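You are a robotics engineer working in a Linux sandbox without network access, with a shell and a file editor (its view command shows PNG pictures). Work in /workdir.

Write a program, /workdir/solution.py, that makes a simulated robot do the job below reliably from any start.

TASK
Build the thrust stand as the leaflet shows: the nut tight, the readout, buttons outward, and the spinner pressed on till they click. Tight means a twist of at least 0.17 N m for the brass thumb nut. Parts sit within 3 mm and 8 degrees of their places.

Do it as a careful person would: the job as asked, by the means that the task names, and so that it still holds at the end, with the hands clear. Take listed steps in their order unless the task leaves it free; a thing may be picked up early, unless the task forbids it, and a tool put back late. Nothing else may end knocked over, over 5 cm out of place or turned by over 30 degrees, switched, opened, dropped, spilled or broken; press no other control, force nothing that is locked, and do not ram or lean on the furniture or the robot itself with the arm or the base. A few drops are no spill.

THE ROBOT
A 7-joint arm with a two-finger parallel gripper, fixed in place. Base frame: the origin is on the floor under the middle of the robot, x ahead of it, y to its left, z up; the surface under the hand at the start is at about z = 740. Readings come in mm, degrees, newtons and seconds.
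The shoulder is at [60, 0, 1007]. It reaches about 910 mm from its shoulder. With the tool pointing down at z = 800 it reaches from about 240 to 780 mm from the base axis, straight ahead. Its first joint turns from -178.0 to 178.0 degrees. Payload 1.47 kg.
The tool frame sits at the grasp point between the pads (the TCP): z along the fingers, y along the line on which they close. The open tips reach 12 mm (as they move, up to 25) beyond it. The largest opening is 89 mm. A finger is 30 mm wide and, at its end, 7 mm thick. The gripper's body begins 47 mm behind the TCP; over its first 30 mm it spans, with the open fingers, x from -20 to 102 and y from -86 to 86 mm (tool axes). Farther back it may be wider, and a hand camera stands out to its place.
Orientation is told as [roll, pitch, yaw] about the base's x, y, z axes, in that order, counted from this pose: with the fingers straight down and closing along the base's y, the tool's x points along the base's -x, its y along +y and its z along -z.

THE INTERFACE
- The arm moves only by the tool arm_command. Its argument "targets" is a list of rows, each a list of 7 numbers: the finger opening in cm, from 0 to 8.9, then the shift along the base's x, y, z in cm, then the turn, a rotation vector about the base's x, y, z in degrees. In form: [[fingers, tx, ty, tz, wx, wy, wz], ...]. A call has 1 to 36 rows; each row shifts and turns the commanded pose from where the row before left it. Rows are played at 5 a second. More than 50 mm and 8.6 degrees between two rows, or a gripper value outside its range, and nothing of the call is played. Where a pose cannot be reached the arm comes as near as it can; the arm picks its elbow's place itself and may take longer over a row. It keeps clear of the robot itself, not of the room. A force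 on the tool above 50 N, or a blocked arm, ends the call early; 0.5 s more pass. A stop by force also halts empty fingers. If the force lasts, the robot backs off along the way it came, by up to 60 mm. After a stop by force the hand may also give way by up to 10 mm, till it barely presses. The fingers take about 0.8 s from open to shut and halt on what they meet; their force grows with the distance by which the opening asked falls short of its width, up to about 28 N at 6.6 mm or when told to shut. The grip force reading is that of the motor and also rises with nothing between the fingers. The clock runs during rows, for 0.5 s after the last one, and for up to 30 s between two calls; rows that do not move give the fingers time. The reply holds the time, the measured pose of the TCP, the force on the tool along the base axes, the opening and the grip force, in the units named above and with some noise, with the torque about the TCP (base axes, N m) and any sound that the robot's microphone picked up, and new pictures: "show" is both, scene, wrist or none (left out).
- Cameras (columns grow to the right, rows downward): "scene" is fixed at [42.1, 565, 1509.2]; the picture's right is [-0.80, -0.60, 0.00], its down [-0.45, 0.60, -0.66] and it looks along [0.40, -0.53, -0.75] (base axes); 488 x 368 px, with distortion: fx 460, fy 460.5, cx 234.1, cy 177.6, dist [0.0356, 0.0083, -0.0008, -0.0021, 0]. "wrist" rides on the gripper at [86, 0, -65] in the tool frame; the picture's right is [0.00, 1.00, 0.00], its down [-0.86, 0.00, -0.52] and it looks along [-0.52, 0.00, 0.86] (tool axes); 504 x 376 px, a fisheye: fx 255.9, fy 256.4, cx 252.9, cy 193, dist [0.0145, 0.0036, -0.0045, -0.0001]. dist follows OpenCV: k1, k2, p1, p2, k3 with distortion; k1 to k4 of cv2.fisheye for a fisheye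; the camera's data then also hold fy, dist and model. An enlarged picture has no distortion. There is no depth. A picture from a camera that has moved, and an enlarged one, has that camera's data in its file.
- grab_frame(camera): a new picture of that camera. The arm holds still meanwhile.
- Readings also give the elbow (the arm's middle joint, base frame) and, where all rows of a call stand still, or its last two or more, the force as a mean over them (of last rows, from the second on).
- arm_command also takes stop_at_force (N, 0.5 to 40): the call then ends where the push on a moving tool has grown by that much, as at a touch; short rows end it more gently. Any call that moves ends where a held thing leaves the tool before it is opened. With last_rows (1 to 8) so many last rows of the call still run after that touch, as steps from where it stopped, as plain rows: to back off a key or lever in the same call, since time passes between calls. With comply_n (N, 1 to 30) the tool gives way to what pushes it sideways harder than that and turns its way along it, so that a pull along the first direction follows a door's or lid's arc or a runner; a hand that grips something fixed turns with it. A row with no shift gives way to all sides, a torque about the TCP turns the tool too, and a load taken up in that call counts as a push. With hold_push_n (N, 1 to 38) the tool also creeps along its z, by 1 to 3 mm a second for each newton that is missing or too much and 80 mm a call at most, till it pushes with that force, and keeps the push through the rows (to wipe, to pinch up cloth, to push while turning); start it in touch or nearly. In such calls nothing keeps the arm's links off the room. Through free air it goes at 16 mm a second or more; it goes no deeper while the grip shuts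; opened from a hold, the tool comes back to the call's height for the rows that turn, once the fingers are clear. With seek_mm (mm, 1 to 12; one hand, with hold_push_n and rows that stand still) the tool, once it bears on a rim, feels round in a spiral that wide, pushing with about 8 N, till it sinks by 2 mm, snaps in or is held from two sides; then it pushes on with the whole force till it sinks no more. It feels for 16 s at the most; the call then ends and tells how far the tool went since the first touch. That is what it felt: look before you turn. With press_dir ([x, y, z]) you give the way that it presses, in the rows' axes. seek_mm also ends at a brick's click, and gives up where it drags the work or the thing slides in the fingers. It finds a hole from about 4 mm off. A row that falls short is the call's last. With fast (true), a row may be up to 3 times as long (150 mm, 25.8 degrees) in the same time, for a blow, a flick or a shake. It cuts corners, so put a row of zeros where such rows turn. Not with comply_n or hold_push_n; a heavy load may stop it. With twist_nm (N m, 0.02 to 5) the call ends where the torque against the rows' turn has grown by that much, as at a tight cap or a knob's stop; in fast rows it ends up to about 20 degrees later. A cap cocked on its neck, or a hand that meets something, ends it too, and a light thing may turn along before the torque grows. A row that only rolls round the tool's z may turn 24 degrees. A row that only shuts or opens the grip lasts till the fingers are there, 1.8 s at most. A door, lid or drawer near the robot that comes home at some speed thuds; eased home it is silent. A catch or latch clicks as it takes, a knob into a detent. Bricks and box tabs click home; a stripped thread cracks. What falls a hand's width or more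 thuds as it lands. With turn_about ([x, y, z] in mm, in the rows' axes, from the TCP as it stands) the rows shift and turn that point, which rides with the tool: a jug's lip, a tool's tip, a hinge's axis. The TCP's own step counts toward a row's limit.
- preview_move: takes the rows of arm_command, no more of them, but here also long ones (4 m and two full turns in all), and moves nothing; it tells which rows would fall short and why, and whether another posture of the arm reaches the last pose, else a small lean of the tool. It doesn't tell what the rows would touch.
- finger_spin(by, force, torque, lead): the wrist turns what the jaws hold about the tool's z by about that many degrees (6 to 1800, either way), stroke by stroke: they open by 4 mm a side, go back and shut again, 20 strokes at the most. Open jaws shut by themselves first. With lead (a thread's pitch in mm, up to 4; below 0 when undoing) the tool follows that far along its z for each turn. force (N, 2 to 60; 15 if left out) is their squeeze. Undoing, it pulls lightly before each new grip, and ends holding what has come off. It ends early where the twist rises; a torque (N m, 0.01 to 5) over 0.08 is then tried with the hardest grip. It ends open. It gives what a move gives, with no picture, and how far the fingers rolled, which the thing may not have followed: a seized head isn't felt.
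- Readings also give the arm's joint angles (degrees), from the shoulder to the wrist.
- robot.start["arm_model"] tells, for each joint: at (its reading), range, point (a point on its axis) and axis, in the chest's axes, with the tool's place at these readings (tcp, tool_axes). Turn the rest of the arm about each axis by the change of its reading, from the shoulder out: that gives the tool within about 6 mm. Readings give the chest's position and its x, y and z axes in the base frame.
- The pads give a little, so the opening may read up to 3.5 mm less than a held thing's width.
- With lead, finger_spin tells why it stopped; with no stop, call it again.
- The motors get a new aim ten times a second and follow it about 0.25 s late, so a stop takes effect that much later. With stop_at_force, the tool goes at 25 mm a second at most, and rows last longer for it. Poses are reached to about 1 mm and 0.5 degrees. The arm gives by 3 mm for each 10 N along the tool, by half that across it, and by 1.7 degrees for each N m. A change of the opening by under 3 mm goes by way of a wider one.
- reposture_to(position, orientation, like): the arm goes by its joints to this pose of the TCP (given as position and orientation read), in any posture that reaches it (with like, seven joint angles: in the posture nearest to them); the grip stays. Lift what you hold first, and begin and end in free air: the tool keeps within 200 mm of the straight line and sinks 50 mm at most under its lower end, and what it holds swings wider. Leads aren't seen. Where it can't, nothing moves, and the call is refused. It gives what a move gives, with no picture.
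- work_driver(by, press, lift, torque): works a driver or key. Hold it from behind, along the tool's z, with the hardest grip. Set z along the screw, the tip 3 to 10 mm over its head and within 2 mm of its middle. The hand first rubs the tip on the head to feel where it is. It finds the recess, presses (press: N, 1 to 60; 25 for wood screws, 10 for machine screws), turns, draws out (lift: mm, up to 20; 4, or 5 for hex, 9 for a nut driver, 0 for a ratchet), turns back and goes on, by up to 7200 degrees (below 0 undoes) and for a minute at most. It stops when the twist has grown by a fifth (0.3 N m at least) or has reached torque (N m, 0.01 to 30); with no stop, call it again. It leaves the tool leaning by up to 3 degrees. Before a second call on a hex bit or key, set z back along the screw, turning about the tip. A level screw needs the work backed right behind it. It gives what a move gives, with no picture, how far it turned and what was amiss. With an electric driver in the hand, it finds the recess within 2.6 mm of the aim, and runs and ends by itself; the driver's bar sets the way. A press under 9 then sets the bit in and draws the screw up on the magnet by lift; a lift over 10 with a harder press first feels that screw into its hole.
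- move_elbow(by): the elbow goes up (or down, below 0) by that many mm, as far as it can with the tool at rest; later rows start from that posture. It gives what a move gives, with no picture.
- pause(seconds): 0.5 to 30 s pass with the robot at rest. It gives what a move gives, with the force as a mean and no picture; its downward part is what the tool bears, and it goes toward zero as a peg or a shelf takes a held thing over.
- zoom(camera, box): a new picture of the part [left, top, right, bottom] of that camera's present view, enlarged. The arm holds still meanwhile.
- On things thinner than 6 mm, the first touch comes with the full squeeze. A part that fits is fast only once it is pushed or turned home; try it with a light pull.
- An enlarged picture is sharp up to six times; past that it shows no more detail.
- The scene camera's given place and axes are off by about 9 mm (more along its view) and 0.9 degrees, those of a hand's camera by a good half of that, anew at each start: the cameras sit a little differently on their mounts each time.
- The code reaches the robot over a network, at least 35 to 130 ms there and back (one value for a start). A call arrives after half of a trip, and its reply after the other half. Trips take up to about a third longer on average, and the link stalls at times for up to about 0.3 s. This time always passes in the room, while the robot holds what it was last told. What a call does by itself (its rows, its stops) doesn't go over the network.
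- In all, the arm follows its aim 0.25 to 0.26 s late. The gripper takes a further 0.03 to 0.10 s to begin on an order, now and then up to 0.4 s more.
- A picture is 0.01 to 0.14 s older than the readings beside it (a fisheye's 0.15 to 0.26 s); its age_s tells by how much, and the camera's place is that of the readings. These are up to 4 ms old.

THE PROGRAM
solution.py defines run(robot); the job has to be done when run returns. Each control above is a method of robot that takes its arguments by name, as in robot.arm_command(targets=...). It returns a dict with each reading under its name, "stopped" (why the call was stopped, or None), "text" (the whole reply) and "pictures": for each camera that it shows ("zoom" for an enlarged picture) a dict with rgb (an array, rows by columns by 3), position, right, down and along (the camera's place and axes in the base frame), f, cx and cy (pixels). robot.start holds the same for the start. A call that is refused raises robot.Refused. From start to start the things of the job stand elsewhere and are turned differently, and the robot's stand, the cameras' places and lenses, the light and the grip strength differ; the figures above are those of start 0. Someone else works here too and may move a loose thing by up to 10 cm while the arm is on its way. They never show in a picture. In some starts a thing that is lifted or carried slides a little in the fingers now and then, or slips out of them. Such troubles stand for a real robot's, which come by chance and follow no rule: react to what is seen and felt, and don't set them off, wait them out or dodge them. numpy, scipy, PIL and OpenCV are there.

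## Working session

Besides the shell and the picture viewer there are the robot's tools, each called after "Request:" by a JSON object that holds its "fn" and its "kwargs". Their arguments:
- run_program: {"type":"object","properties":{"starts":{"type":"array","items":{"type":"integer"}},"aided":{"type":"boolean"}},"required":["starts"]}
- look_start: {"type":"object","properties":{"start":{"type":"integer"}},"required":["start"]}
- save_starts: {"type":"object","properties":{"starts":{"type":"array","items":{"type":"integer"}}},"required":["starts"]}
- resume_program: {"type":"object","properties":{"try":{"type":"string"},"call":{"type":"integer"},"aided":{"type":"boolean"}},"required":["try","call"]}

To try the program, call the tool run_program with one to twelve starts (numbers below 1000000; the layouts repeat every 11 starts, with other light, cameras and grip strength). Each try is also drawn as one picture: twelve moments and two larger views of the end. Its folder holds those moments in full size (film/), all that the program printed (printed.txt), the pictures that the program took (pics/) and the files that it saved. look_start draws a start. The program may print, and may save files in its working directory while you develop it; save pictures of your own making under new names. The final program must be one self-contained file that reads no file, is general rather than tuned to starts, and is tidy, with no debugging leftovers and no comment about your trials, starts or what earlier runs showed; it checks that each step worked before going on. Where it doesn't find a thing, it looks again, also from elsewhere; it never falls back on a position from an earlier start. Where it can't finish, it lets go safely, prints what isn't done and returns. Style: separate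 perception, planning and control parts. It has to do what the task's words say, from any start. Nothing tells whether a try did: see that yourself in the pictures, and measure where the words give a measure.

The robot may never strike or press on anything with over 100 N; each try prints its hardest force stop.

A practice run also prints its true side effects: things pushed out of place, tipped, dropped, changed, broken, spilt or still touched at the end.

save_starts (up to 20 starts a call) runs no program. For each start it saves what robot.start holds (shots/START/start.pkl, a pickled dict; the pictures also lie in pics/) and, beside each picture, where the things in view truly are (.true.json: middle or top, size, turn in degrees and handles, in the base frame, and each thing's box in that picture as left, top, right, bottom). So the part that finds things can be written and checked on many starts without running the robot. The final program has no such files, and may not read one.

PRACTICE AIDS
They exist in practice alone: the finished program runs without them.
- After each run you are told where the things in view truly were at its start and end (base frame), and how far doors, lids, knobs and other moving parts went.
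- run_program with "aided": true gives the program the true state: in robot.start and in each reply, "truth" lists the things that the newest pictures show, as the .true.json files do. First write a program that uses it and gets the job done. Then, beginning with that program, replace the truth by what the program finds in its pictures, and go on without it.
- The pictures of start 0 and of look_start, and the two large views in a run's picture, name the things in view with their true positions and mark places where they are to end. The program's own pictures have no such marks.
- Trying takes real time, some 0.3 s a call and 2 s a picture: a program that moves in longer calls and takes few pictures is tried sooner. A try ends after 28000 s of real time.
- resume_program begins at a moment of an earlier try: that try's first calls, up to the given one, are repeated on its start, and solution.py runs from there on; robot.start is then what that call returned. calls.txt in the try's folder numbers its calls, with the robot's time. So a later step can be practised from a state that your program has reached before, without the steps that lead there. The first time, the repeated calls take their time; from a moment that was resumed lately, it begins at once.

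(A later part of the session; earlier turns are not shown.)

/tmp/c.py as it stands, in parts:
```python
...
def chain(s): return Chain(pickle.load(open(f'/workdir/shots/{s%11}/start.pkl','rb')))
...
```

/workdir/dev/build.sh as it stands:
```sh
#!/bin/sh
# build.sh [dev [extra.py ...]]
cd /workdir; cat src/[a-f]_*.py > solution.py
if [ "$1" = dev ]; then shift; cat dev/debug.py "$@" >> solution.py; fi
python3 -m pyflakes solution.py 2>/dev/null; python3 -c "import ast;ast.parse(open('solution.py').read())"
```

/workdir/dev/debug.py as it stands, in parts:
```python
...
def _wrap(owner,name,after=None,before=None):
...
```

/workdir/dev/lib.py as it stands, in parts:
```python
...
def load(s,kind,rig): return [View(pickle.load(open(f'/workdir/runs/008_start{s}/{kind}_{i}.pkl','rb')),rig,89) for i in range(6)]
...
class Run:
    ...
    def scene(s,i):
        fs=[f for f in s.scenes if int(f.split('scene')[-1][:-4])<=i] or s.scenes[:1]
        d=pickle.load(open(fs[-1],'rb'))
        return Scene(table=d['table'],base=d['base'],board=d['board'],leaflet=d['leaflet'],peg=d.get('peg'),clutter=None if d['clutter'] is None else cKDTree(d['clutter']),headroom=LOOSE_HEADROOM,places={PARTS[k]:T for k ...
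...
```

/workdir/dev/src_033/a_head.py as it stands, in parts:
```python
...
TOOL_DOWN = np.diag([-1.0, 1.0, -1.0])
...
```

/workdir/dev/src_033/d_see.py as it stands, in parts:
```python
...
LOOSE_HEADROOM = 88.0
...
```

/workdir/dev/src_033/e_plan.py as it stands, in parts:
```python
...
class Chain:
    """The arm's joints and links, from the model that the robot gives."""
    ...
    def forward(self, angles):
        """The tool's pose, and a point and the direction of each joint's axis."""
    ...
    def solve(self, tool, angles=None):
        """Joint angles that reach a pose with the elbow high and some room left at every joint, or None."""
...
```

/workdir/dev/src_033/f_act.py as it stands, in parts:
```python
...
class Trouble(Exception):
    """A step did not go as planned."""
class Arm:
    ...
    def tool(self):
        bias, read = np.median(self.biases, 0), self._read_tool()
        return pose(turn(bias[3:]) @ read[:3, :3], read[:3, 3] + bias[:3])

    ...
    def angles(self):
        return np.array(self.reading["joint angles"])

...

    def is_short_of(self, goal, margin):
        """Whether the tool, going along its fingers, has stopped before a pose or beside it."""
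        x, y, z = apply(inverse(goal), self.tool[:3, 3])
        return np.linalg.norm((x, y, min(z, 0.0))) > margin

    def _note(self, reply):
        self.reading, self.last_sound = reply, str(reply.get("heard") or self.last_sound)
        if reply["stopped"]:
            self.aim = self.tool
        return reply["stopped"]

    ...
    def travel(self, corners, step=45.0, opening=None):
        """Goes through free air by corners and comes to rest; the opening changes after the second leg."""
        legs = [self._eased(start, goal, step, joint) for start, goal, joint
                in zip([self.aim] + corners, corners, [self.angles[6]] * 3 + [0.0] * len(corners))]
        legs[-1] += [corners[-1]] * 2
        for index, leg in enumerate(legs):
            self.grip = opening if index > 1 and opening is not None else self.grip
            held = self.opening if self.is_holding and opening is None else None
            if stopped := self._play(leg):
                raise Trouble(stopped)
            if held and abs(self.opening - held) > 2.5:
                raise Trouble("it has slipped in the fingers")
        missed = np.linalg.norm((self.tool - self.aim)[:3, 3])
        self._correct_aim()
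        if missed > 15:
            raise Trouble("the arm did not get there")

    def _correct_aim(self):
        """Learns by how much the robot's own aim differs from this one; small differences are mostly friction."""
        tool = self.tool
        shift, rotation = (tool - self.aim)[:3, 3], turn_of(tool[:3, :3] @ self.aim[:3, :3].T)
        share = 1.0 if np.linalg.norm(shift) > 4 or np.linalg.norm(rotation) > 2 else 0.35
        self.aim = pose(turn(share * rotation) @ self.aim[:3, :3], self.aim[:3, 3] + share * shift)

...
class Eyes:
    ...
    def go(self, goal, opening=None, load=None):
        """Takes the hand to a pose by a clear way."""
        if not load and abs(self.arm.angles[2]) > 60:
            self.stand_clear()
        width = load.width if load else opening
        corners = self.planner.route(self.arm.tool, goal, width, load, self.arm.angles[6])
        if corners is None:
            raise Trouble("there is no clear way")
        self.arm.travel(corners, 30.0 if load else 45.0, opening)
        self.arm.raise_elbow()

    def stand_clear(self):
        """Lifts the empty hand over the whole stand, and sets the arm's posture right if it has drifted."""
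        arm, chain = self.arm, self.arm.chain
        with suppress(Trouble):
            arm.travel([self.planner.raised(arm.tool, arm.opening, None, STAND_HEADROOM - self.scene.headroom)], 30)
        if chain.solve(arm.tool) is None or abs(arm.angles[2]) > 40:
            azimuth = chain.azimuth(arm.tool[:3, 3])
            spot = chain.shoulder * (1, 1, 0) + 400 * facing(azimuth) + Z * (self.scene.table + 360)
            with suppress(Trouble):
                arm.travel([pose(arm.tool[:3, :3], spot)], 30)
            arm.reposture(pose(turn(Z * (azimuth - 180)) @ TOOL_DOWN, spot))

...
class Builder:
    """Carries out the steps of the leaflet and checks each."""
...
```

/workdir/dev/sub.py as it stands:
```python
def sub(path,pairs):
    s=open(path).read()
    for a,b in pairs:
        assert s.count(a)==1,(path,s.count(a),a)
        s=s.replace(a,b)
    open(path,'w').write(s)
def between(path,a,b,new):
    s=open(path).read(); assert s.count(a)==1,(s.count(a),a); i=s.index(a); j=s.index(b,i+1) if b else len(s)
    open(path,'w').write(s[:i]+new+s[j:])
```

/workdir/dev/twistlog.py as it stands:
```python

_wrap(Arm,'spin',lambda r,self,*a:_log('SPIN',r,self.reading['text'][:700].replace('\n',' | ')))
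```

```bash
cd /workdir; python3 - <<'E'
exec(open('dev/sub.py').read())
sub('src/f_act.py',[
('''    def is_short_of(self, goal, margin):''','''    def is_twisted(self, limit):
        """Whether the upper arm has rolled by more than a limit, or the forearm has rolled over."""
        return abs(self.angles[2]) > limit or abs(self.angles[4]) > 115

    def is_short_of(self, goal, margin):'''),
("if not load and abs(self.arm.angles[2]) > 60:","if not load and self.arm.is_twisted(60):"),
("if chain.solve(arm.tool) is None or abs(arm.angles[2]) > 40:","if chain.solve(arm.tool) is None or arm.is_twisted(40):"),
])
E
cat > dev/flip.py <<'E'

# ---- dev only: rolls the forearm over, then recovers ----
def _build(self):
    arm=self.arm; ch=arm.chain; self.eyes.stand_clear(); self.scene.headroom=LOOSE_HEADROOM
    for az,j5,j7 in ((30,-150,144),(5,150,-100),(-20,-170,0),(45,125,60),(15,-125,-140)):
        q=np.array([az,35,0,45,j5,-76,j7],float); T=ch.forward(q)[0]
        o=Rotation.from_matrix(T[:3,:3]@TOOL_DOWN).as_euler('xyz',degrees=True)
        ok=False
        for path in ([q],[np.array([az,10,0,90,j5/2,5,j7/2],float),np.array([az,20,0,70,j5,-35,j7],float),q]):
            try:
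                for qq in path:
                    T=ch.forward(qq)[0]; o=Rotation.from_matrix(T[:3,:3]@TOOL_DOWN).as_euler('xyz',degrees=True)
                    arm._note(arm.robot.reposture_to(position=T[:3,3].tolist(),orientation=o.tolist(),like=qq.tolist())); arm.aim=arm.tool
                ok=True; break
            except arm.robot.Refused as e: print('refused',str(e)[:120])
        print('flipped',ok,arm.angles.round(),arm.tool[:3,3].round())
        self.eyes.stand_clear()
        print('   after',arm.angles.round(),arm.tool[:3,3].round())
Builder.build=_build
E
sh dev/build.sh dev dev/flip.py; python3 - <<'E'
import pickle,glob,numpy as np,os
os.chdir('/tmp'); src=''.join(open(f).read() for f in sorted(glob.glob('/workdir/src/[a-f]_*.py'))); exec(src)
ch=Chain(pickle.load(open('/workdir/shots/7/start.pkl','rb')))
for az,j5,j7 in ((30,-150,144),(5,150,-100),(-20,-170,0),(45,125,60),(15,-125,-140)):
    print([ch.forward(np.array(q,float))[0][:3,3].round() for q in ([az,10,0,90,j5/2,5,j7/2],[az,20,0,70,j5,-35,j7],[az,35,0,45,j5,-76,j7])])
E
```

```text
[array([ 644.,  397., 1273.]), array([ 573.,  413., 1165.]), array([ 481.,  391., 1130.])]
[array([ 766.,    9., 1273.]), array([ 717.,  -45., 1165.]), array([ 629.,  -80., 1130.])]
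[array([ 739., -190., 1264.]), array([ 684., -189., 1141.]), array([ 607., -151., 1100.])]
[array([ 594.,  465., 1284.]), array([ 638.,  342., 1225.]), array([ 596.,  237., 1205.])]
[array([ 730.,  229., 1284.]), array([ 645.,  330., 1225.]), array([ 534.,  345., 1205.])]
```

Request:
{"fn": "run_program", "kwargs": {"starts": [7,6], "aided": true}}

```text
start 7: the program ran to its end; ended at 89 s after 25 calls; force stops 0; side effects: none; picture: runs/036_start7/film.png
truly, at the start (base frame, mm): thrust stand base middle [590.0, 185.0, 778.0], turned -90.0 degrees; load cell middle [788.0, 352.0, 751.0], turned 91.0 degrees; motor post middle [460.0, 398.0, 775.0], turned 154.0 degrees; test motor middle [623.0, -14.0, 776.0], turned 167.0 degrees; green test propeller middle [680.0, 5.0, 757.0], turned -75.0 degrees; brass thumb nut middle [483.0, 323.0, 755.0], turned 82.0 degrees; spinner cap middle [783.0, 41.0, 752.0], turned -153.0 degrees; readout module middle [491.0, 464.0, 755.0], turned 157.0 degrees; grey work board middle [620.0, 185.0, 749.0], turned -90.0 degrees
truly, at the end (base frame, mm): thrust stand base middle [590.0, 185.0, 778.0], turned -90.0 degrees; load cell middle [788.0, 352.0, 751.0], turned 91.0 degrees; motor post middle [460.0, 398.0, 775.0], turned 154.0 degrees; test motor middle [623.0, -14.0, 776.0], turned 167.0 degrees; green test propeller middle [680.0, 5.0, 757.0], turned -75.0 degrees; brass thumb nut middle [483.0, 323.0, 755.0], turned 82.0 degrees; spinner cap middle [783.0, 41.0, 752.0], turned -153.0 degrees; readout module middle [491.0, 464.0, 755.0], turned 157.0 degrees; grey work board middle [620.0, 185.0, 749.0], turned -90.0 degrees
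flipped True [  30.   35.   -1.   44. -150.  -76.  144.] [ 482.  392. 1130.]
   after [ 42. -15.   0. 111.   0.  84.   0.] [ 354.  272. 1100.]
flipped True [  4.  35.   2.  46. 148. -76. -99.] [ 630.  -80. 1130.]
   after [ -6. -15.  -1. 111.  -0.  84.   0.] [ 457.  -56. 1100.]
flipped True [ -18.   35.   -5.   44. -166.  -77.   -2.] [ 607. -151. 1101.]
   after [-14. -15.  -2. 111.  -1.  84.   1.] [ 447. -107. 1100.]
flipped True [ 44.  35.   3.  44. 123. -77.  60.] [ 597.  238. 1204.]
   after [ 23. -15.   1. 110.   0.  84.   0.] [ 427.  162. 1099.]
flipped True [  13.   36.    4.   44. -128.  -76. -139.] [ 534.  346. 1204.]
   after [ 36. -15.  -0. 111.  -0.  84.   0.] [ 384.  235. 1099.]
Not done: readout, load cell, thumb nut, motor post, motor, propeller, spinner

start 6: the program ran to its end; ended at 89 s after 25 calls; force stops 0; side effects: none; picture: runs/036_start6/film.png
truly, at the start (base frame, mm): thrust stand base middle [642.0, 218.0, 778.0], turned -87.0 degrees; load cell middle [530.0, 383.0, 763.0], turned -156.0 degrees; motor post middle [676.0, 342.0, 783.0], turned 55.0 degrees; test motor middle [610.0, 20.0, 776.0], turned -117.0 degrees; green test propeller middle [740.0, 42.0, 757.0], turned -72.0 degrees; brass thumb nut middle [757.0, 441.0, 755.0], turned 71.0 degrees; spinner cap middle [541.0, 311.0, 760.0], turned -90.0 degrees; readout module middle [809.0, 372.0, 757.0], turned -70.0 degrees; grey work board middle [672.0, 219.0, 749.0], turned -87.0 degrees; folded orange t-shirt middle [653.0, -215.0, 771.0], turned -89.0 degrees; folded orange t-shirt middle [662.0, -222.0, 750.0], turned -91.0 degrees
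truly, at the end (base frame, mm): thrust stand base middle [642.0, 218.0, 778.0], turned -87.0 degrees; load cell middle [530.0, 383.0, 763.0], turned -156.0 degrees; motor post middle [676.0, 342.0, 783.0], turned 55.0 degrees; test motor middle [610.0, 20.0, 776.0], turned -117.0 degrees; green test propeller middle [740.0, 42.0, 757.0], turned -72.0 degrees; brass thumb nut middle [757.0, 441.0, 755.0], turned 71.0 degrees; spinner cap middle [541.0, 311.0, 760.0], turned -90.0 degrees; readout module middle [809.0, 372.0, 757.0], turned -70.0 degrees
flipped True [  30.   34.   -0.   46. -150.  -75.  144.] [ 480.  392. 1130.]
   after [ 41. -15.   2. 110.   0.  84.  -0.] [ 351.  274. 1101.]
flipped True [  3.  34.   4.  47. 147. -76. -98.] [ 628.  -80. 1130.]
   after [ -5. -15.  -2. 111.  -1.  84.   1.] [ 455.  -54. 1100.]
flipped True [ -17.   35.   -8.   45. -164.  -76.   -3.] [ 606. -152. 1101.]
   after [-14. -15.  -1. 110.  -0.  85.   0.] [ 445. -105. 1101.]
flipped True [ 43.  34.   4.  46. 122. -77.  61.] [ 595.  238. 1205.]
   after [ 22. -15.   2. 111.   0.  84.  -0.] [ 425.  162. 1100.]
flipped True [  15.   34.    1.   46. -125.  -75. -141.] [ 533.  347. 1204.]
   after [ 35. -15.   1. 110.   0.  84.   0.] [ 382.  237. 1100.]
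Not done: readout, load cell, thumb nut, motor post, motor, propeller, spinner
```

```bash
cd /workdir; grep -c "SHORT" runs/03[246]_*/log.txt runs/02[5679]_*/log.txt | grep -v ":0"; python3 - <<'E'
exec(open('dev/sub.py').read())
sub('src/f_act.py',[
('''        missed = np.linalg.norm((self.tool - self.aim)[:3, 3])
        self._correct_aim()
        if missed > 15:
            raise Trouble("the arm did not get there")
''','''            if np.linalg.norm((self.tool - self.aim)[:3, 3]) > 15:
                self.aim = self.tool
                raise Trouble("the arm did not get there")
        self._correct_aim()
'''),
])
E
cat >> dev/twistlog.py <<'E'
def _lag(r,self,poses,**o):
    if not o and poses and not r:
        with open('lag.txt','a') as f: _bi.print(round(float(np.linalg.norm((self.tool-self.aim)[:3,3])),1),len(poses),_S['n'],file=f)
_wrap(Arm,'_play',_lag)
E
sh dev/build.sh dev dev/twistlog.py; sed -n 84,104p src/f_act.py
```

```text
runs/032_start1/log.txt:1
runs/034_start4528/log.txt:19
runs/036_start6/log.txt:2
runs/036_start7/log.txt:2
    def travel(self, corners, step=45.0, opening=None):
        """Goes through free air by corners and comes to rest; the opening changes after the second leg."""
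        legs = [self._eased(start, goal, step, joint) for start, goal, joint
                in zip([self.aim] + corners, corners, [self.angles[6]] * 3 + [0.0] * len(corners))]
        legs[-1] += [corners[-1]] * 2
        for index, leg in enumerate(legs):
            self.grip = opening if index > 1 and opening is not None else self.grip
            held = self.opening if self.is_holding and opening is None else None
            if stopped := self._play(leg):
                raise Trouble(stopped)
            if held and abs(self.opening - held) > 2.5:
                raise Trouble("it has slipped in the fingers")
            if np.linalg.norm((self.tool - self.aim)[:3, 3]) > 15:
                self.aim = self.tool
                raise Trouble("the arm did not get there")
        self._correct_aim()

    def _correct_aim(self):
        """Learns by how much the robot's own aim differs from this one; small differences are mostly friction."""
        tool = self.tool
        shift, rotation = (tool - self.aim)[:3, 3], turn_of(tool[:3, :3] @ self.aim[:3, :3].T)
```

Request:
{"fn": "run_program", "kwargs": {"starts": [4528,8801,8802,8803,8804,8805,8806,8807,8808,8809,8810], "aided": false}}

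```text
start 4528: the program ran to its end; ended at 793 s after 399 calls; force stops 0; side effects: none; picture: runs/037_start4528/film.png
truly, at the start (base frame, mm): thrust stand base middle [590.0, 185.0, 778.0], turned -90.0 degrees; load cell middle [788.0, 352.0, 751.0], turned 91.0 degrees; motor post middle [460.0, 398.0, 775.0], turned 154.0 degrees; test motor middle [623.0, -14.0, 776.0], turned 167.0 degrees; green test propeller middle [680.0, 5.0, 757.0], turned -75.0 degrees; brass thumb nut middle [483.0, 323.0, 755.0], turned 82.0 degrees; spinner cap middle [783.0, 41.0, 752.0], turned -153.0 degrees; readout module middle [491.0, 464.0, 755.0], turned 157.0 degrees; folded orange t-shirt middle [603.0, -265.0, 771.0], turned -89.0 degrees; folded orange t-shirt middle [612.0, -272.0, 750.0], turned -91.0 degrees
truly, at the end (base frame, mm): thrust stand base middle [590.0, 185.0, 778.0], turned -90.0 degrees; load cell middle [612.0, 193.0, 791.0], turned -90.0 degrees; motor post middle [612.0, 161.0, 831.0], turned -90.0 degrees; test motor middle [612.0, 160.0, 884.0], turned -89.0 degrees; green test propeller middle [612.0, 161.0, 899.0], turned -91.0 degrees; brass thumb nut middle [612.0, 225.0, 803.0], turned 175.0 degrees; spinner cap middle [612.0, 160.0, 917.0], turned 144.0 degrees; readout module middle [556.0, 205.0, 776.0], turned -90.0 degrees; grey work board middle [620.0, 185.0, 749.0], turned -90.0 degrees; thrust stand leaflet middle [926.0, 170.0, 873.0], turned -88.0 degrees
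The thrust stand is built.

start 8801: the program ran to its end; ended at 693 s after 357 calls; force stops 0; side effects: none; picture: runs/037_start8801/film.png
truly, at the start (base frame, mm): thrust stand base middle [530.0, 181.0, 778.0], turned -92.0 degrees; load cell middle [412.0, 133.0, 763.0], turned -135.0 degrees; motor post middle [640.0, 424.0, 783.0], turned 135.0 degrees; test motor middle [688.0, -63.0, 776.0], turned 119.0 degrees; green test propeller middle [612.0, -2.0, 757.0], turned -77.0 degrees; brass thumb nut middle [722.0, 300.0, 747.0], turned 30.0 degrees; spinner cap middle [564.0, -115.0, 752.0], turned -14.0 degrees; readout module middle [433.0, 430.0, 758.0], turned -77.0 degrees
truly, at the end (base frame, mm): thrust stand base middle [530.0, 181.0, 778.0], turned -92.0 degrees; load cell middle [552.0, 188.0, 791.0], turned -92.0 degrees; motor post middle [551.0, 156.0, 831.0], turned 178.0 degrees; test motor middle [551.0, 156.0, 884.0], turned 178.0 degrees; green test propeller middle [551.0, 156.0, 899.0], turned -93.0 degrees; brass thumb nut middle [553.0, 220.0, 803.0], turned 170.0 degrees; spinner cap middle [551.0, 156.0, 917.0], turned 74.0 degrees; readout module middle [496.0, 203.0, 776.0], turned -92.0 degrees; grey work board middle [560.0, 180.0, 749.0], turned -92.0 degrees; thrust stand leaflet middle [880.0, 131.0, 873.0], turned -98.0 degrees
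The thrust stand is built.

start 8802: the program ran to its end; ended at 713 s after 356 calls; force stops 0; side effects: none; picture: runs/037_start8802/film.png
truly, at the start (base frame, mm): thrust stand base middle [556.0, 230.0, 778.0], turned -87.0 degrees; load cell middle [567.0, 465.0, 763.0], turned 85.0 degrees; motor post middle [399.0, 169.0, 751.0], turned -163.0 degrees; test motor middle [493.0, 6.0, 776.0], turned -159.0 degrees; green test propeller middle [656.0, 56.0, 757.0], turned -72.0 degrees; brass thumb nut middle [558.0, 375.0, 755.0], turned -153.0 degrees; spinner cap middle [622.0, -72.0, 752.0], turned 172.0 degrees; readout module middle [493.0, 438.0, 758.0], turned -27.0 degrees; grey work board middle [586.0, 232.0, 749.0], turned -87.0 degrees
truly, at the end (base frame, mm): thrust stand base middle [556.0, 230.0, 778.0], turned -87.0 degrees; load cell middle [577.0, 240.0, 791.0], turned -86.0 degrees; motor post middle [579.0, 208.0, 831.0], turned -177.0 degrees; test motor middle [579.0, 208.0, 884.0], turned -177.0 degrees; green test propeller middle [579.0, 208.0, 899.0], turned -88.0 degrees; brass thumb nut middle [575.0, 271.0, 803.0], turned 151.0 degrees; spinner cap middle [579.0, 208.0, 917.0], turned -101.0 degrees; readout module middle [520.0, 248.0, 776.0], turned -87.0 degrees; grey work board middle [586.0, 232.0, 749.0], turned -87.0 degrees; thrust stand leaflet middle [892.0, 254.0, 873.0], turned -93.0 degrees
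The thrust stand is built.

start 8803: the program ran to its end; ended at 841 s after 425 calls; force stops 0; side effects: none; picture: runs/037_start8803/film.png
truly, at the start (base frame, mm): thrust stand base middle [554.0, 227.0, 778.0], turned -89.0 degrees; load cell middle [538.0, 396.0, 763.0], turned -87.0 degrees; motor post middle [699.0, 342.0, 783.0], turned 153.0 degrees; test motor middle [712.0, 23.0, 776.0], turned 132.0 degrees; green test propeller middle [647.0, 48.0, 757.0], turned -74.0 degrees; brass thumb nut middle [468.0, 532.0, 747.0], turned -87.0 degrees; spinner cap middle [699.0, 78.0, 760.0], turned 177.0 degrees; readout module middle [437.0, 324.0, 757.0], turned 0.0 degrees; folded orange t-shirt middle [553.0, -215.0, 771.0], turned -89.0 degrees; folded orange t-shirt middle [562.0, -222.0, 750.0], turned -91.0 degrees
truly, at the end (base frame, mm): thrust stand base middle [554.0, 227.0, 778.0], turned -89.0 degrees; load cell middle [576.0, 235.0, 791.0], turned -89.0 degrees; motor post middle [577.0, 203.0, 831.0], turned 90.0 degrees; test motor middle [577.0, 203.0, 884.0], turned -90.0 degrees; green test propeller middle [577.0, 203.0, 899.0], turned -89.0 degrees; brass thumb nut middle [575.0, 267.0, 803.0], turned -51.0 degrees; spinner cap middle [577.0, 203.0, 917.0], turned 83.0 degrees; readout module middle [520.0, 246.0, 776.0], turned -89.0 degrees; grey work board middle [584.0, 227.0, 749.0], turned -89.0 degrees; thrust stand leaflet middle [888.0, 241.0, 873.0], turned -83.0 degrees
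load cell: it is no longer where it was
motor post: stopped in row 36: the held thing left the tool; the commanded pose is now the measured one
motor post: stopped in row 10: the held thing left the tool; the commanded pose is now the measured one
The thrust stand is built.

start 8804: the program ran to its end; ended at 809 s after 415 calls; force stops 0; side effects: none; picture: runs/037_start8804/film.png
truly, at the start (base frame, mm): thrust stand base middle [483.0, 261.0, 778.0], turned -91.0 degrees; load cell middle [580.0, 489.0, 763.0], turned -70.0 degrees; motor post middle [467.0, 444.0, 783.0], turned 2.0 degrees; test motor middle [387.0, 421.0, 776.0], turned 35.0 degrees; green test propeller middle [568.0, 79.0, 757.0], turned -76.0 degrees; brass thumb nut middle [650.0, 401.0, 755.0], turned -27.0 degrees; spinner cap middle [474.0, 371.0, 760.0], turned 4.0 degrees; readout module middle [448.0, 537.0, 756.0], turned 58.0 degrees; grey work board middle [513.0, 260.0, 749.0], turned -91.0 degrees
truly, at the end (base frame, mm): thrust stand base middle [483.0, 261.0, 778.0], turned -91.0 degrees; load cell middle [505.0, 268.0, 791.0], turned -91.0 degrees; motor post middle [505.0, 236.0, 831.0], turned -1.0 degrees; test motor middle [505.0, 237.0, 884.0], turned 179.0 degrees; green test propeller middle [505.0, 237.0, 899.0], turned -89.0 degrees; brass thumb nut middle [506.0, 301.0, 803.0], turned -171.0 degrees; spinner cap middle [505.0, 237.0, 917.0], turned -55.0 degrees; readout module middle [449.0, 282.0, 776.0], turned -91.0 degrees; grey work board middle [513.0, 260.0, 749.0], turned -91.0 degrees; thrust stand leaflet middle [812.0, 337.0, 873.0], turned -88.0 degrees
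readout: stopped in row 8: the held thing left the tool; the commanded pose is now the measured one
readout: stopped in row 9: the held thing left the tool; the commanded pose is now the measured one
motor: it has slid too far in the fingers
The thrust stand is built.

start 8805: the program ran to its end; ended at 787 s after 429 calls; force stops 0; side effects: none; picture: runs/037_start8805/film.png
truly, at the start (base frame, mm): thrust stand base middle [488.0, 134.0, 778.0], turned -91.0 degrees; load cell middle [433.0, 329.0, 763.0], turned 59.0 degrees; motor post middle [505.0, 247.0, 783.0], turned -140.0 degrees; test motor middle [593.0, -163.0, 768.0], turned -92.0 degrees; green test propeller middle [574.0, -48.0, 757.0], turned -76.0 degrees; brass thumb nut middle [560.0, 324.0, 755.0], turned -110.0 degrees; spinner cap middle [400.0, 229.0, 760.0], turned -36.0 degrees; readout module middle [569.0, 252.0, 758.0], turned 176.0 degrees; grey work board middle [518.0, 133.0, 749.0], turned -91.0 degrees; thrust stand leaflet middle [832.0, 98.0, 873.0], turned -97.0 degrees; folded orange t-shirt middle [503.0, -315.0, 771.0], turned -89.0 degrees
truly, at the end (base frame, mm): thrust stand base middle [488.0, 134.0, 778.0], turned -91.0 degrees; load cell middle [511.0, 141.0, 791.0], turned -91.0 degrees; motor post middle [510.0, 109.0, 831.0], turned -92.0 degrees; test motor middle [510.0, 109.0, 884.0], turned 178.0 degrees; green test propeller middle [510.0, 109.0, 899.0], turned -91.0 degrees; brass thumb nut middle [511.0, 174.0, 803.0], turned 159.0 degrees; spinner cap middle [510.0, 109.0, 917.0], turned -163.0 degrees; readout module middle [455.0, 155.0, 776.0], turned -91.0 degrees; grey work board middle [518.0, 133.0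, 749.0], turned -91.0 degrees; thrust stand leaflet middle [832.0, 98.0, 873.0], turned -97.0 degrees
motor post: stopped in row 9: the held thing left the tool; the commanded pose is now the measured one
motor: it has slipped in the fingers
motor: it is no longer where it was
The thrust stand is built.

start 8806: the program ran to its end; ended at 726 s after 356 calls; force stops 0; side effects: none; picture: runs/037_start8806/film.png
truly, at the start (base frame, mm): thrust stand base middle [642.0, 218.0, 778.0], turned -87.0 degrees; load cell middle [530.0, 383.0, 763.0], turned -156.0 degrees; motor post middle [676.0, 342.0, 783.0], turned 55.0 degrees; test motor middle [610.0, 20.0, 776.0], turned -117.0 degrees; green test propeller middle [740.0, 42.0, 757.0], turned -72.0 degrees; brass thumb nut middle [757.0, 441.0, 755.0], turned 71.0 degrees; spinner cap middle [541.0, 311.0, 760.0], turned -90.0 degrees; readout module middle [809.0, 372.0, 757.0], turned -70.0 degrees; grey work board middle [672.0, 219.0, 749.0], turned -87.0 degrees
truly, at the end (base frame, mm): thrust stand base middle [642.0, 218.0, 778.0], turned -87.0 degrees; load cell middle [664.0, 227.0, 791.0], turned -87.0 degrees; motor post middle [665.0, 195.0, 831.0], turned -176.0 degrees; test motor middle [666.0, 196.0, 884.0], turned 5.0 degrees; green test propeller middle [665.0, 196.0, 899.0], turned -88.0 degrees; brass thumb nut middle [662.0, 259.0, 803.0], turned -45.0 degrees; spinner cap middle [666.0, 196.0, 917.0], turned -82.0 degrees; readout module middle [607.0, 236.0, 776.0], turned -86.0 degrees; grey work board middle [672.0, 219.0, 749.0], turned -87.0 degrees; thrust stand leaflet middle [987.0, 328.0, 873.0], turned -83.0 degrees
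The thrust stand is built.

start 8807: the program ran to its end; ended at 897 s after 468 calls; force stops 0; side effects: none; picture: runs/037_start8807/film.png
truly, at the start (base frame, mm): thrust stand base middle [590.0, 185.0, 778.0], turned -90.0 degrees; load cell middle [788.0, 352.0, 751.0], turned 91.0 degrees; motor post middle [460.0, 398.0, 775.0], turned 154.0 degrees; test motor middle [623.0, -14.0, 776.0], turned 167.0 degrees; green test propeller middle [680.0, 5.0, 757.0], turned -75.0 degrees; brass thumb nut middle [483.0, 323.0, 755.0], turned 82.0 degrees; spinner cap middle [783.0, 41.0, 752.0], turned -153.0 degrees; readout module middle [491.0, 464.0, 755.0], turned 157.0 degrees; grey work board middle [620.0, 185.0, 749.0], turned -90.0 degrees
truly, at the end (base frame, mm): thrust stand base middle [590.0, 185.0, 778.0], turned -90.0 degrees; load cell middle [612.0, 193.0, 791.0], turned -90.0 degrees; motor post middle [612.0, 161.0, 831.0], turned -90.0 degrees; test motor middle [612.0, 161.0, 884.0], turned 180.0 degrees; green test propeller middle [612.0, 161.0, 899.0], turned -90.0 degrees; brass thumb nut middle [612.0, 225.0, 803.0], turned 83.0 degrees; spinner cap middle [612.0, 161.0, 917.0], turned -29.0 degrees; readout module middle [556.0, 205.0, 776.0], turned -90.0 degrees; grey work board middle [620.0, 185.0, 749.0], turned -90.0 degrees; thrust stand leaflet middle [926.0, 170.0, 873.0], turned -88.0 degrees
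propeller: stopped in row 7: the held thing left the tool; the commanded pose is now the measured one
propeller: stopped in row 9: the held thing left the tool; the commanded pose is now the measured one
The thrust stand is built.

start 8808: the program ran to its end; ended at 852 s after 477 calls; force stops 0; side effects: none; picture: runs/037_start8808/film.png
truly, at the start (base frame, mm): thrust stand base middle [440.0, 135.0, 778.0], turned -90.0 degrees; load cell middle [349.0, 332.0, 763.0], turned 77.0 degrees; motor post middle [634.0, 205.0, 775.0], turned -171.0 degrees; test motor middle [332.0, 204.0, 776.0], turned -54.0 degrees; green test propeller middle [530.0, -45.0, 757.0], turned -75.0 degrees; brass thumb nut middle [565.0, 367.0, 755.0], turned -17.0 degrees; spinner cap middle [446.0, -18.0, 760.0], turned 103.0 degrees; readout module middle [372.0, 429.0, 750.0], turned -137.0 degrees; grey work board middle [470.0, 135.0, 749.0], turned -90.0 degrees
truly, at the end (base frame, mm): thrust stand base middle [440.0, 135.0, 778.0], turned -90.0 degrees; load cell middle [462.0, 143.0, 791.0], turned -90.0 degrees; motor post middle [462.0, 111.0, 831.0], turned -90.0 degrees; test motor middle [462.0, 111.0, 884.0], turned -90.0 degrees; green test propeller middle [462.0, 111.0, 899.0], turned -90.0 degrees; brass thumb nut middle [462.0, 175.0, 803.0], turned -127.0 degrees; spinner cap middle [462.0, 111.0, 917.0], turned 39.0 degrees; readout module middle [406.0, 155.0, 776.0], turned -90.0 degrees; grey work board middle [470.0, 135.0, 749.0], turned -90.0 degrees; thrust stand leaflet middle [792.0, 83.0, 873.0], turned -82.0 degrees
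readout: stopped in row 8: the held thing left the tool; the commanded pose is now the measured one
load cell: stopped in row 9: the held thing left the tool; the commanded pose is now the measured one
load cell: stopped in row 9: the held thing left the tool; the commanded pose is now the measured one
load cell: it is no longer where it was
thumb nut: it has slipped in the fingers
The thrust stand is built.

start 8809: the program ran to its end; ended at 650 s after 314 calls; force stops 0; side effects: none; picture: runs/037_start8809/film.png
truly, at the start (base frame, mm): thrust stand base middle [545.0, 90.0, 778.0], turned -87.0 degrees; load cell middle [583.0, 386.0, 755.0], turned -169.0 degrees; motor post middle [514.0, 337.0, 783.0], turned 53.0 degrees; test motor middle [551.0, -74.0, 776.0], turned 21.0 degrees; green test propeller middle [643.0, -86.0, 757.0], turned -72.0 degrees; brass thumb nut middle [441.0, 196.0, 755.0], turned -52.0 degrees; spinner cap middle [438.0, 137.0, 760.0], turned 159.0 degrees; readout module middle [461.0, 306.0, 758.0], turned 87.0 degrees; grey work board middle [575.0, 91.0, 749.0], turned -87.0 degrees
truly, at the end (base frame, mm): thrust stand base middle [545.0, 90.0, 778.0], turned -87.0 degrees; load cell middle [567.0, 98.0, 791.0], turned -87.0 degrees; motor post middle [568.0, 66.0, 831.0], turned -178.0 degrees; test motor middle [568.0, 66.0, 884.0], turned -88.0 degrees; green test propeller middle [569.0, 66.0, 899.0], turned -87.0 degrees; brass thumb nut middle [565.0, 130.0, 803.0], turned -108.0 degrees; spinner cap middle [568.0, 66.0, 917.0], turned 75.0 degrees; readout module middle [510.0, 108.0, 776.0], turned -88.0 degrees; grey work board middle [575.0, 91.0, 749.0], turned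 -87.0 degrees
The thrust stand is built.

start 8810: the program ran to its end; ended at 678 s after 339 calls; force stops 0; side effects: none; picture: runs/037_start8810/film.png
truly, at the start (base frame, mm): thrust stand base middle [440.0, 85.0, 778.0], turned -90.0 degrees; load cell middle [534.0, 346.0, 764.0], turned 87.0 degrees; motor post middle [325.0, 361.0, 775.0], turned 27.0 degrees; test motor middle [342.0, 210.0, 776.0], turned 18.0 degrees; green test propeller middle [530.0, -95.0, 757.0], turned -75.0 degrees; brass thumb nut middle [299.0, 301.0, 747.0], turned -97.0 degrees; spinner cap middle [306.0, -26.0, 752.0], turned -141.0 degrees; readout module middle [608.0, 241.0, 758.0], turned 5.0 degrees; grey work board middle [470.0, 85.0, 749.0], turned -90.0 degrees; thrust stand leaflet middle [749.0, -15.0, 873.0], turned -89.0 degrees
truly, at the end (base frame, mm): thrust stand base middle [440.0, 85.0, 778.0], turned -90.0 degrees; load cell middle [462.0, 93.0, 791.0], turned -89.0 degrees; motor post middle [462.0, 61.0, 831.0], turned -89.0 degrees; test motor middle [462.0, 61.0, 884.0], turned -179.0 degrees; green test propeller middle [462.0, 60.0, 899.0], turned -90.0 degrees; brass thumb nut middle [462.0, 125.0, 803.0], turned -48.0 degrees; spinner cap middle [462.0, 61.0, 917.0], turned -141.0 degrees; readout module middle [406.0, 105.0, 776.0], turned -90.0 degrees; grey work board middle [470.0, 85.0, 749.0], turned -90.0 degrees; thrust stand leaflet middle [749.0, -15.0, 873.0], turned -89.0 degrees
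The thrust stand is built.
```

```bash
cd /workdir; for d in runs/037_*; do echo "$d snaps $(grep -c snap $d/log.txt) thuds $(grep -ci 'thud\|crack' $d/log.txt) twist $(grep -c 'SPIN True' $d/log.txt) short $(grep -c 'SHORT\|did not get' $d/log.txt) repost $(grep -c REPOSTURE $d/log.txt) maxlag $(sort -n $d/lag.txt | tail -1)"; done; sh dev/build.sh; cp solution.py dev/final_038.py; awk 'length>120' solution.py | wc -l; diff dev/final_033.py solution.py
```

```text
runs/037_start4528 snaps 2 thuds 0 twist 1 short 0 repost 2 maxlag 4.1 4 89
runs/037_start8801 snaps 2 thuds 0 twist 1 short 0 repost 0 maxlag 3.2 7 27
runs/037_start8802 snaps 2 thuds 0 twist 1 short 0 repost 1 maxlag 3.9 10 89
runs/037_start8803 snaps 2 thuds 1 twist 1 short 0 repost 0 maxlag 3.4 2 88
runs/037_start8804 snaps 2 thuds 0 twist 1 short 0 repost 0 maxlag 14.8 6 288
runs/037_start8805 snaps 2 thuds 0 twist 1 short 0 repost 1 maxlag 4.2 6 264
runs/037_start8806 snaps 2 thuds 0 twist 1 short 0 repost 1 maxlag 3.6 10 113
runs/037_start8807 snaps 2 thuds 1 twist 1 short 0 repost 0 maxlag 4.4 10 84
runs/037_start8808 snaps 2 thuds 0 twist 1 short 0 repost 0 maxlag 3.4 10 444
runs/037_start8809 snaps 2 thuds 0 twist 1 short 0 repost 3 maxlag 3.9 10 90
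runs/037_start8810 snaps 2 thuds 0 twist 1 short 0 repost 1 maxlag 4.6 7 33
0
1701a1702,1705
>     def is_twisted(self, limit):
>         """Whether the upper arm has rolled by more than a limit, or the forearm has rolled over."""
>         return abs(self.angles[2]) > limit or abs(self.angles[4]) > 115
> 
1746c1750,1752
<         missed = np.linalg.norm((self.tool - self.aim)[:3, 3])
---
>             if np.linalg.norm((self.tool - self.aim)[:3, 3]) > 15:
>                 self.aim = self.tool
>                 raise Trouble("the arm did not get there")
1748,1749d1753
<         if missed > 15:
<             raise Trouble("the arm did not get there")
1826c1830
<         if not load and abs(self.arm.angles[2]) > 60:
---
>         if not load and self.arm.is_twisted(60):
1840c1844
<         if chain.solve(arm.tool) is None or abs(arm.angles[2]) > 40:
---
>         if chain.solve(arm.tool) is None or arm.is_twisted(40):
```

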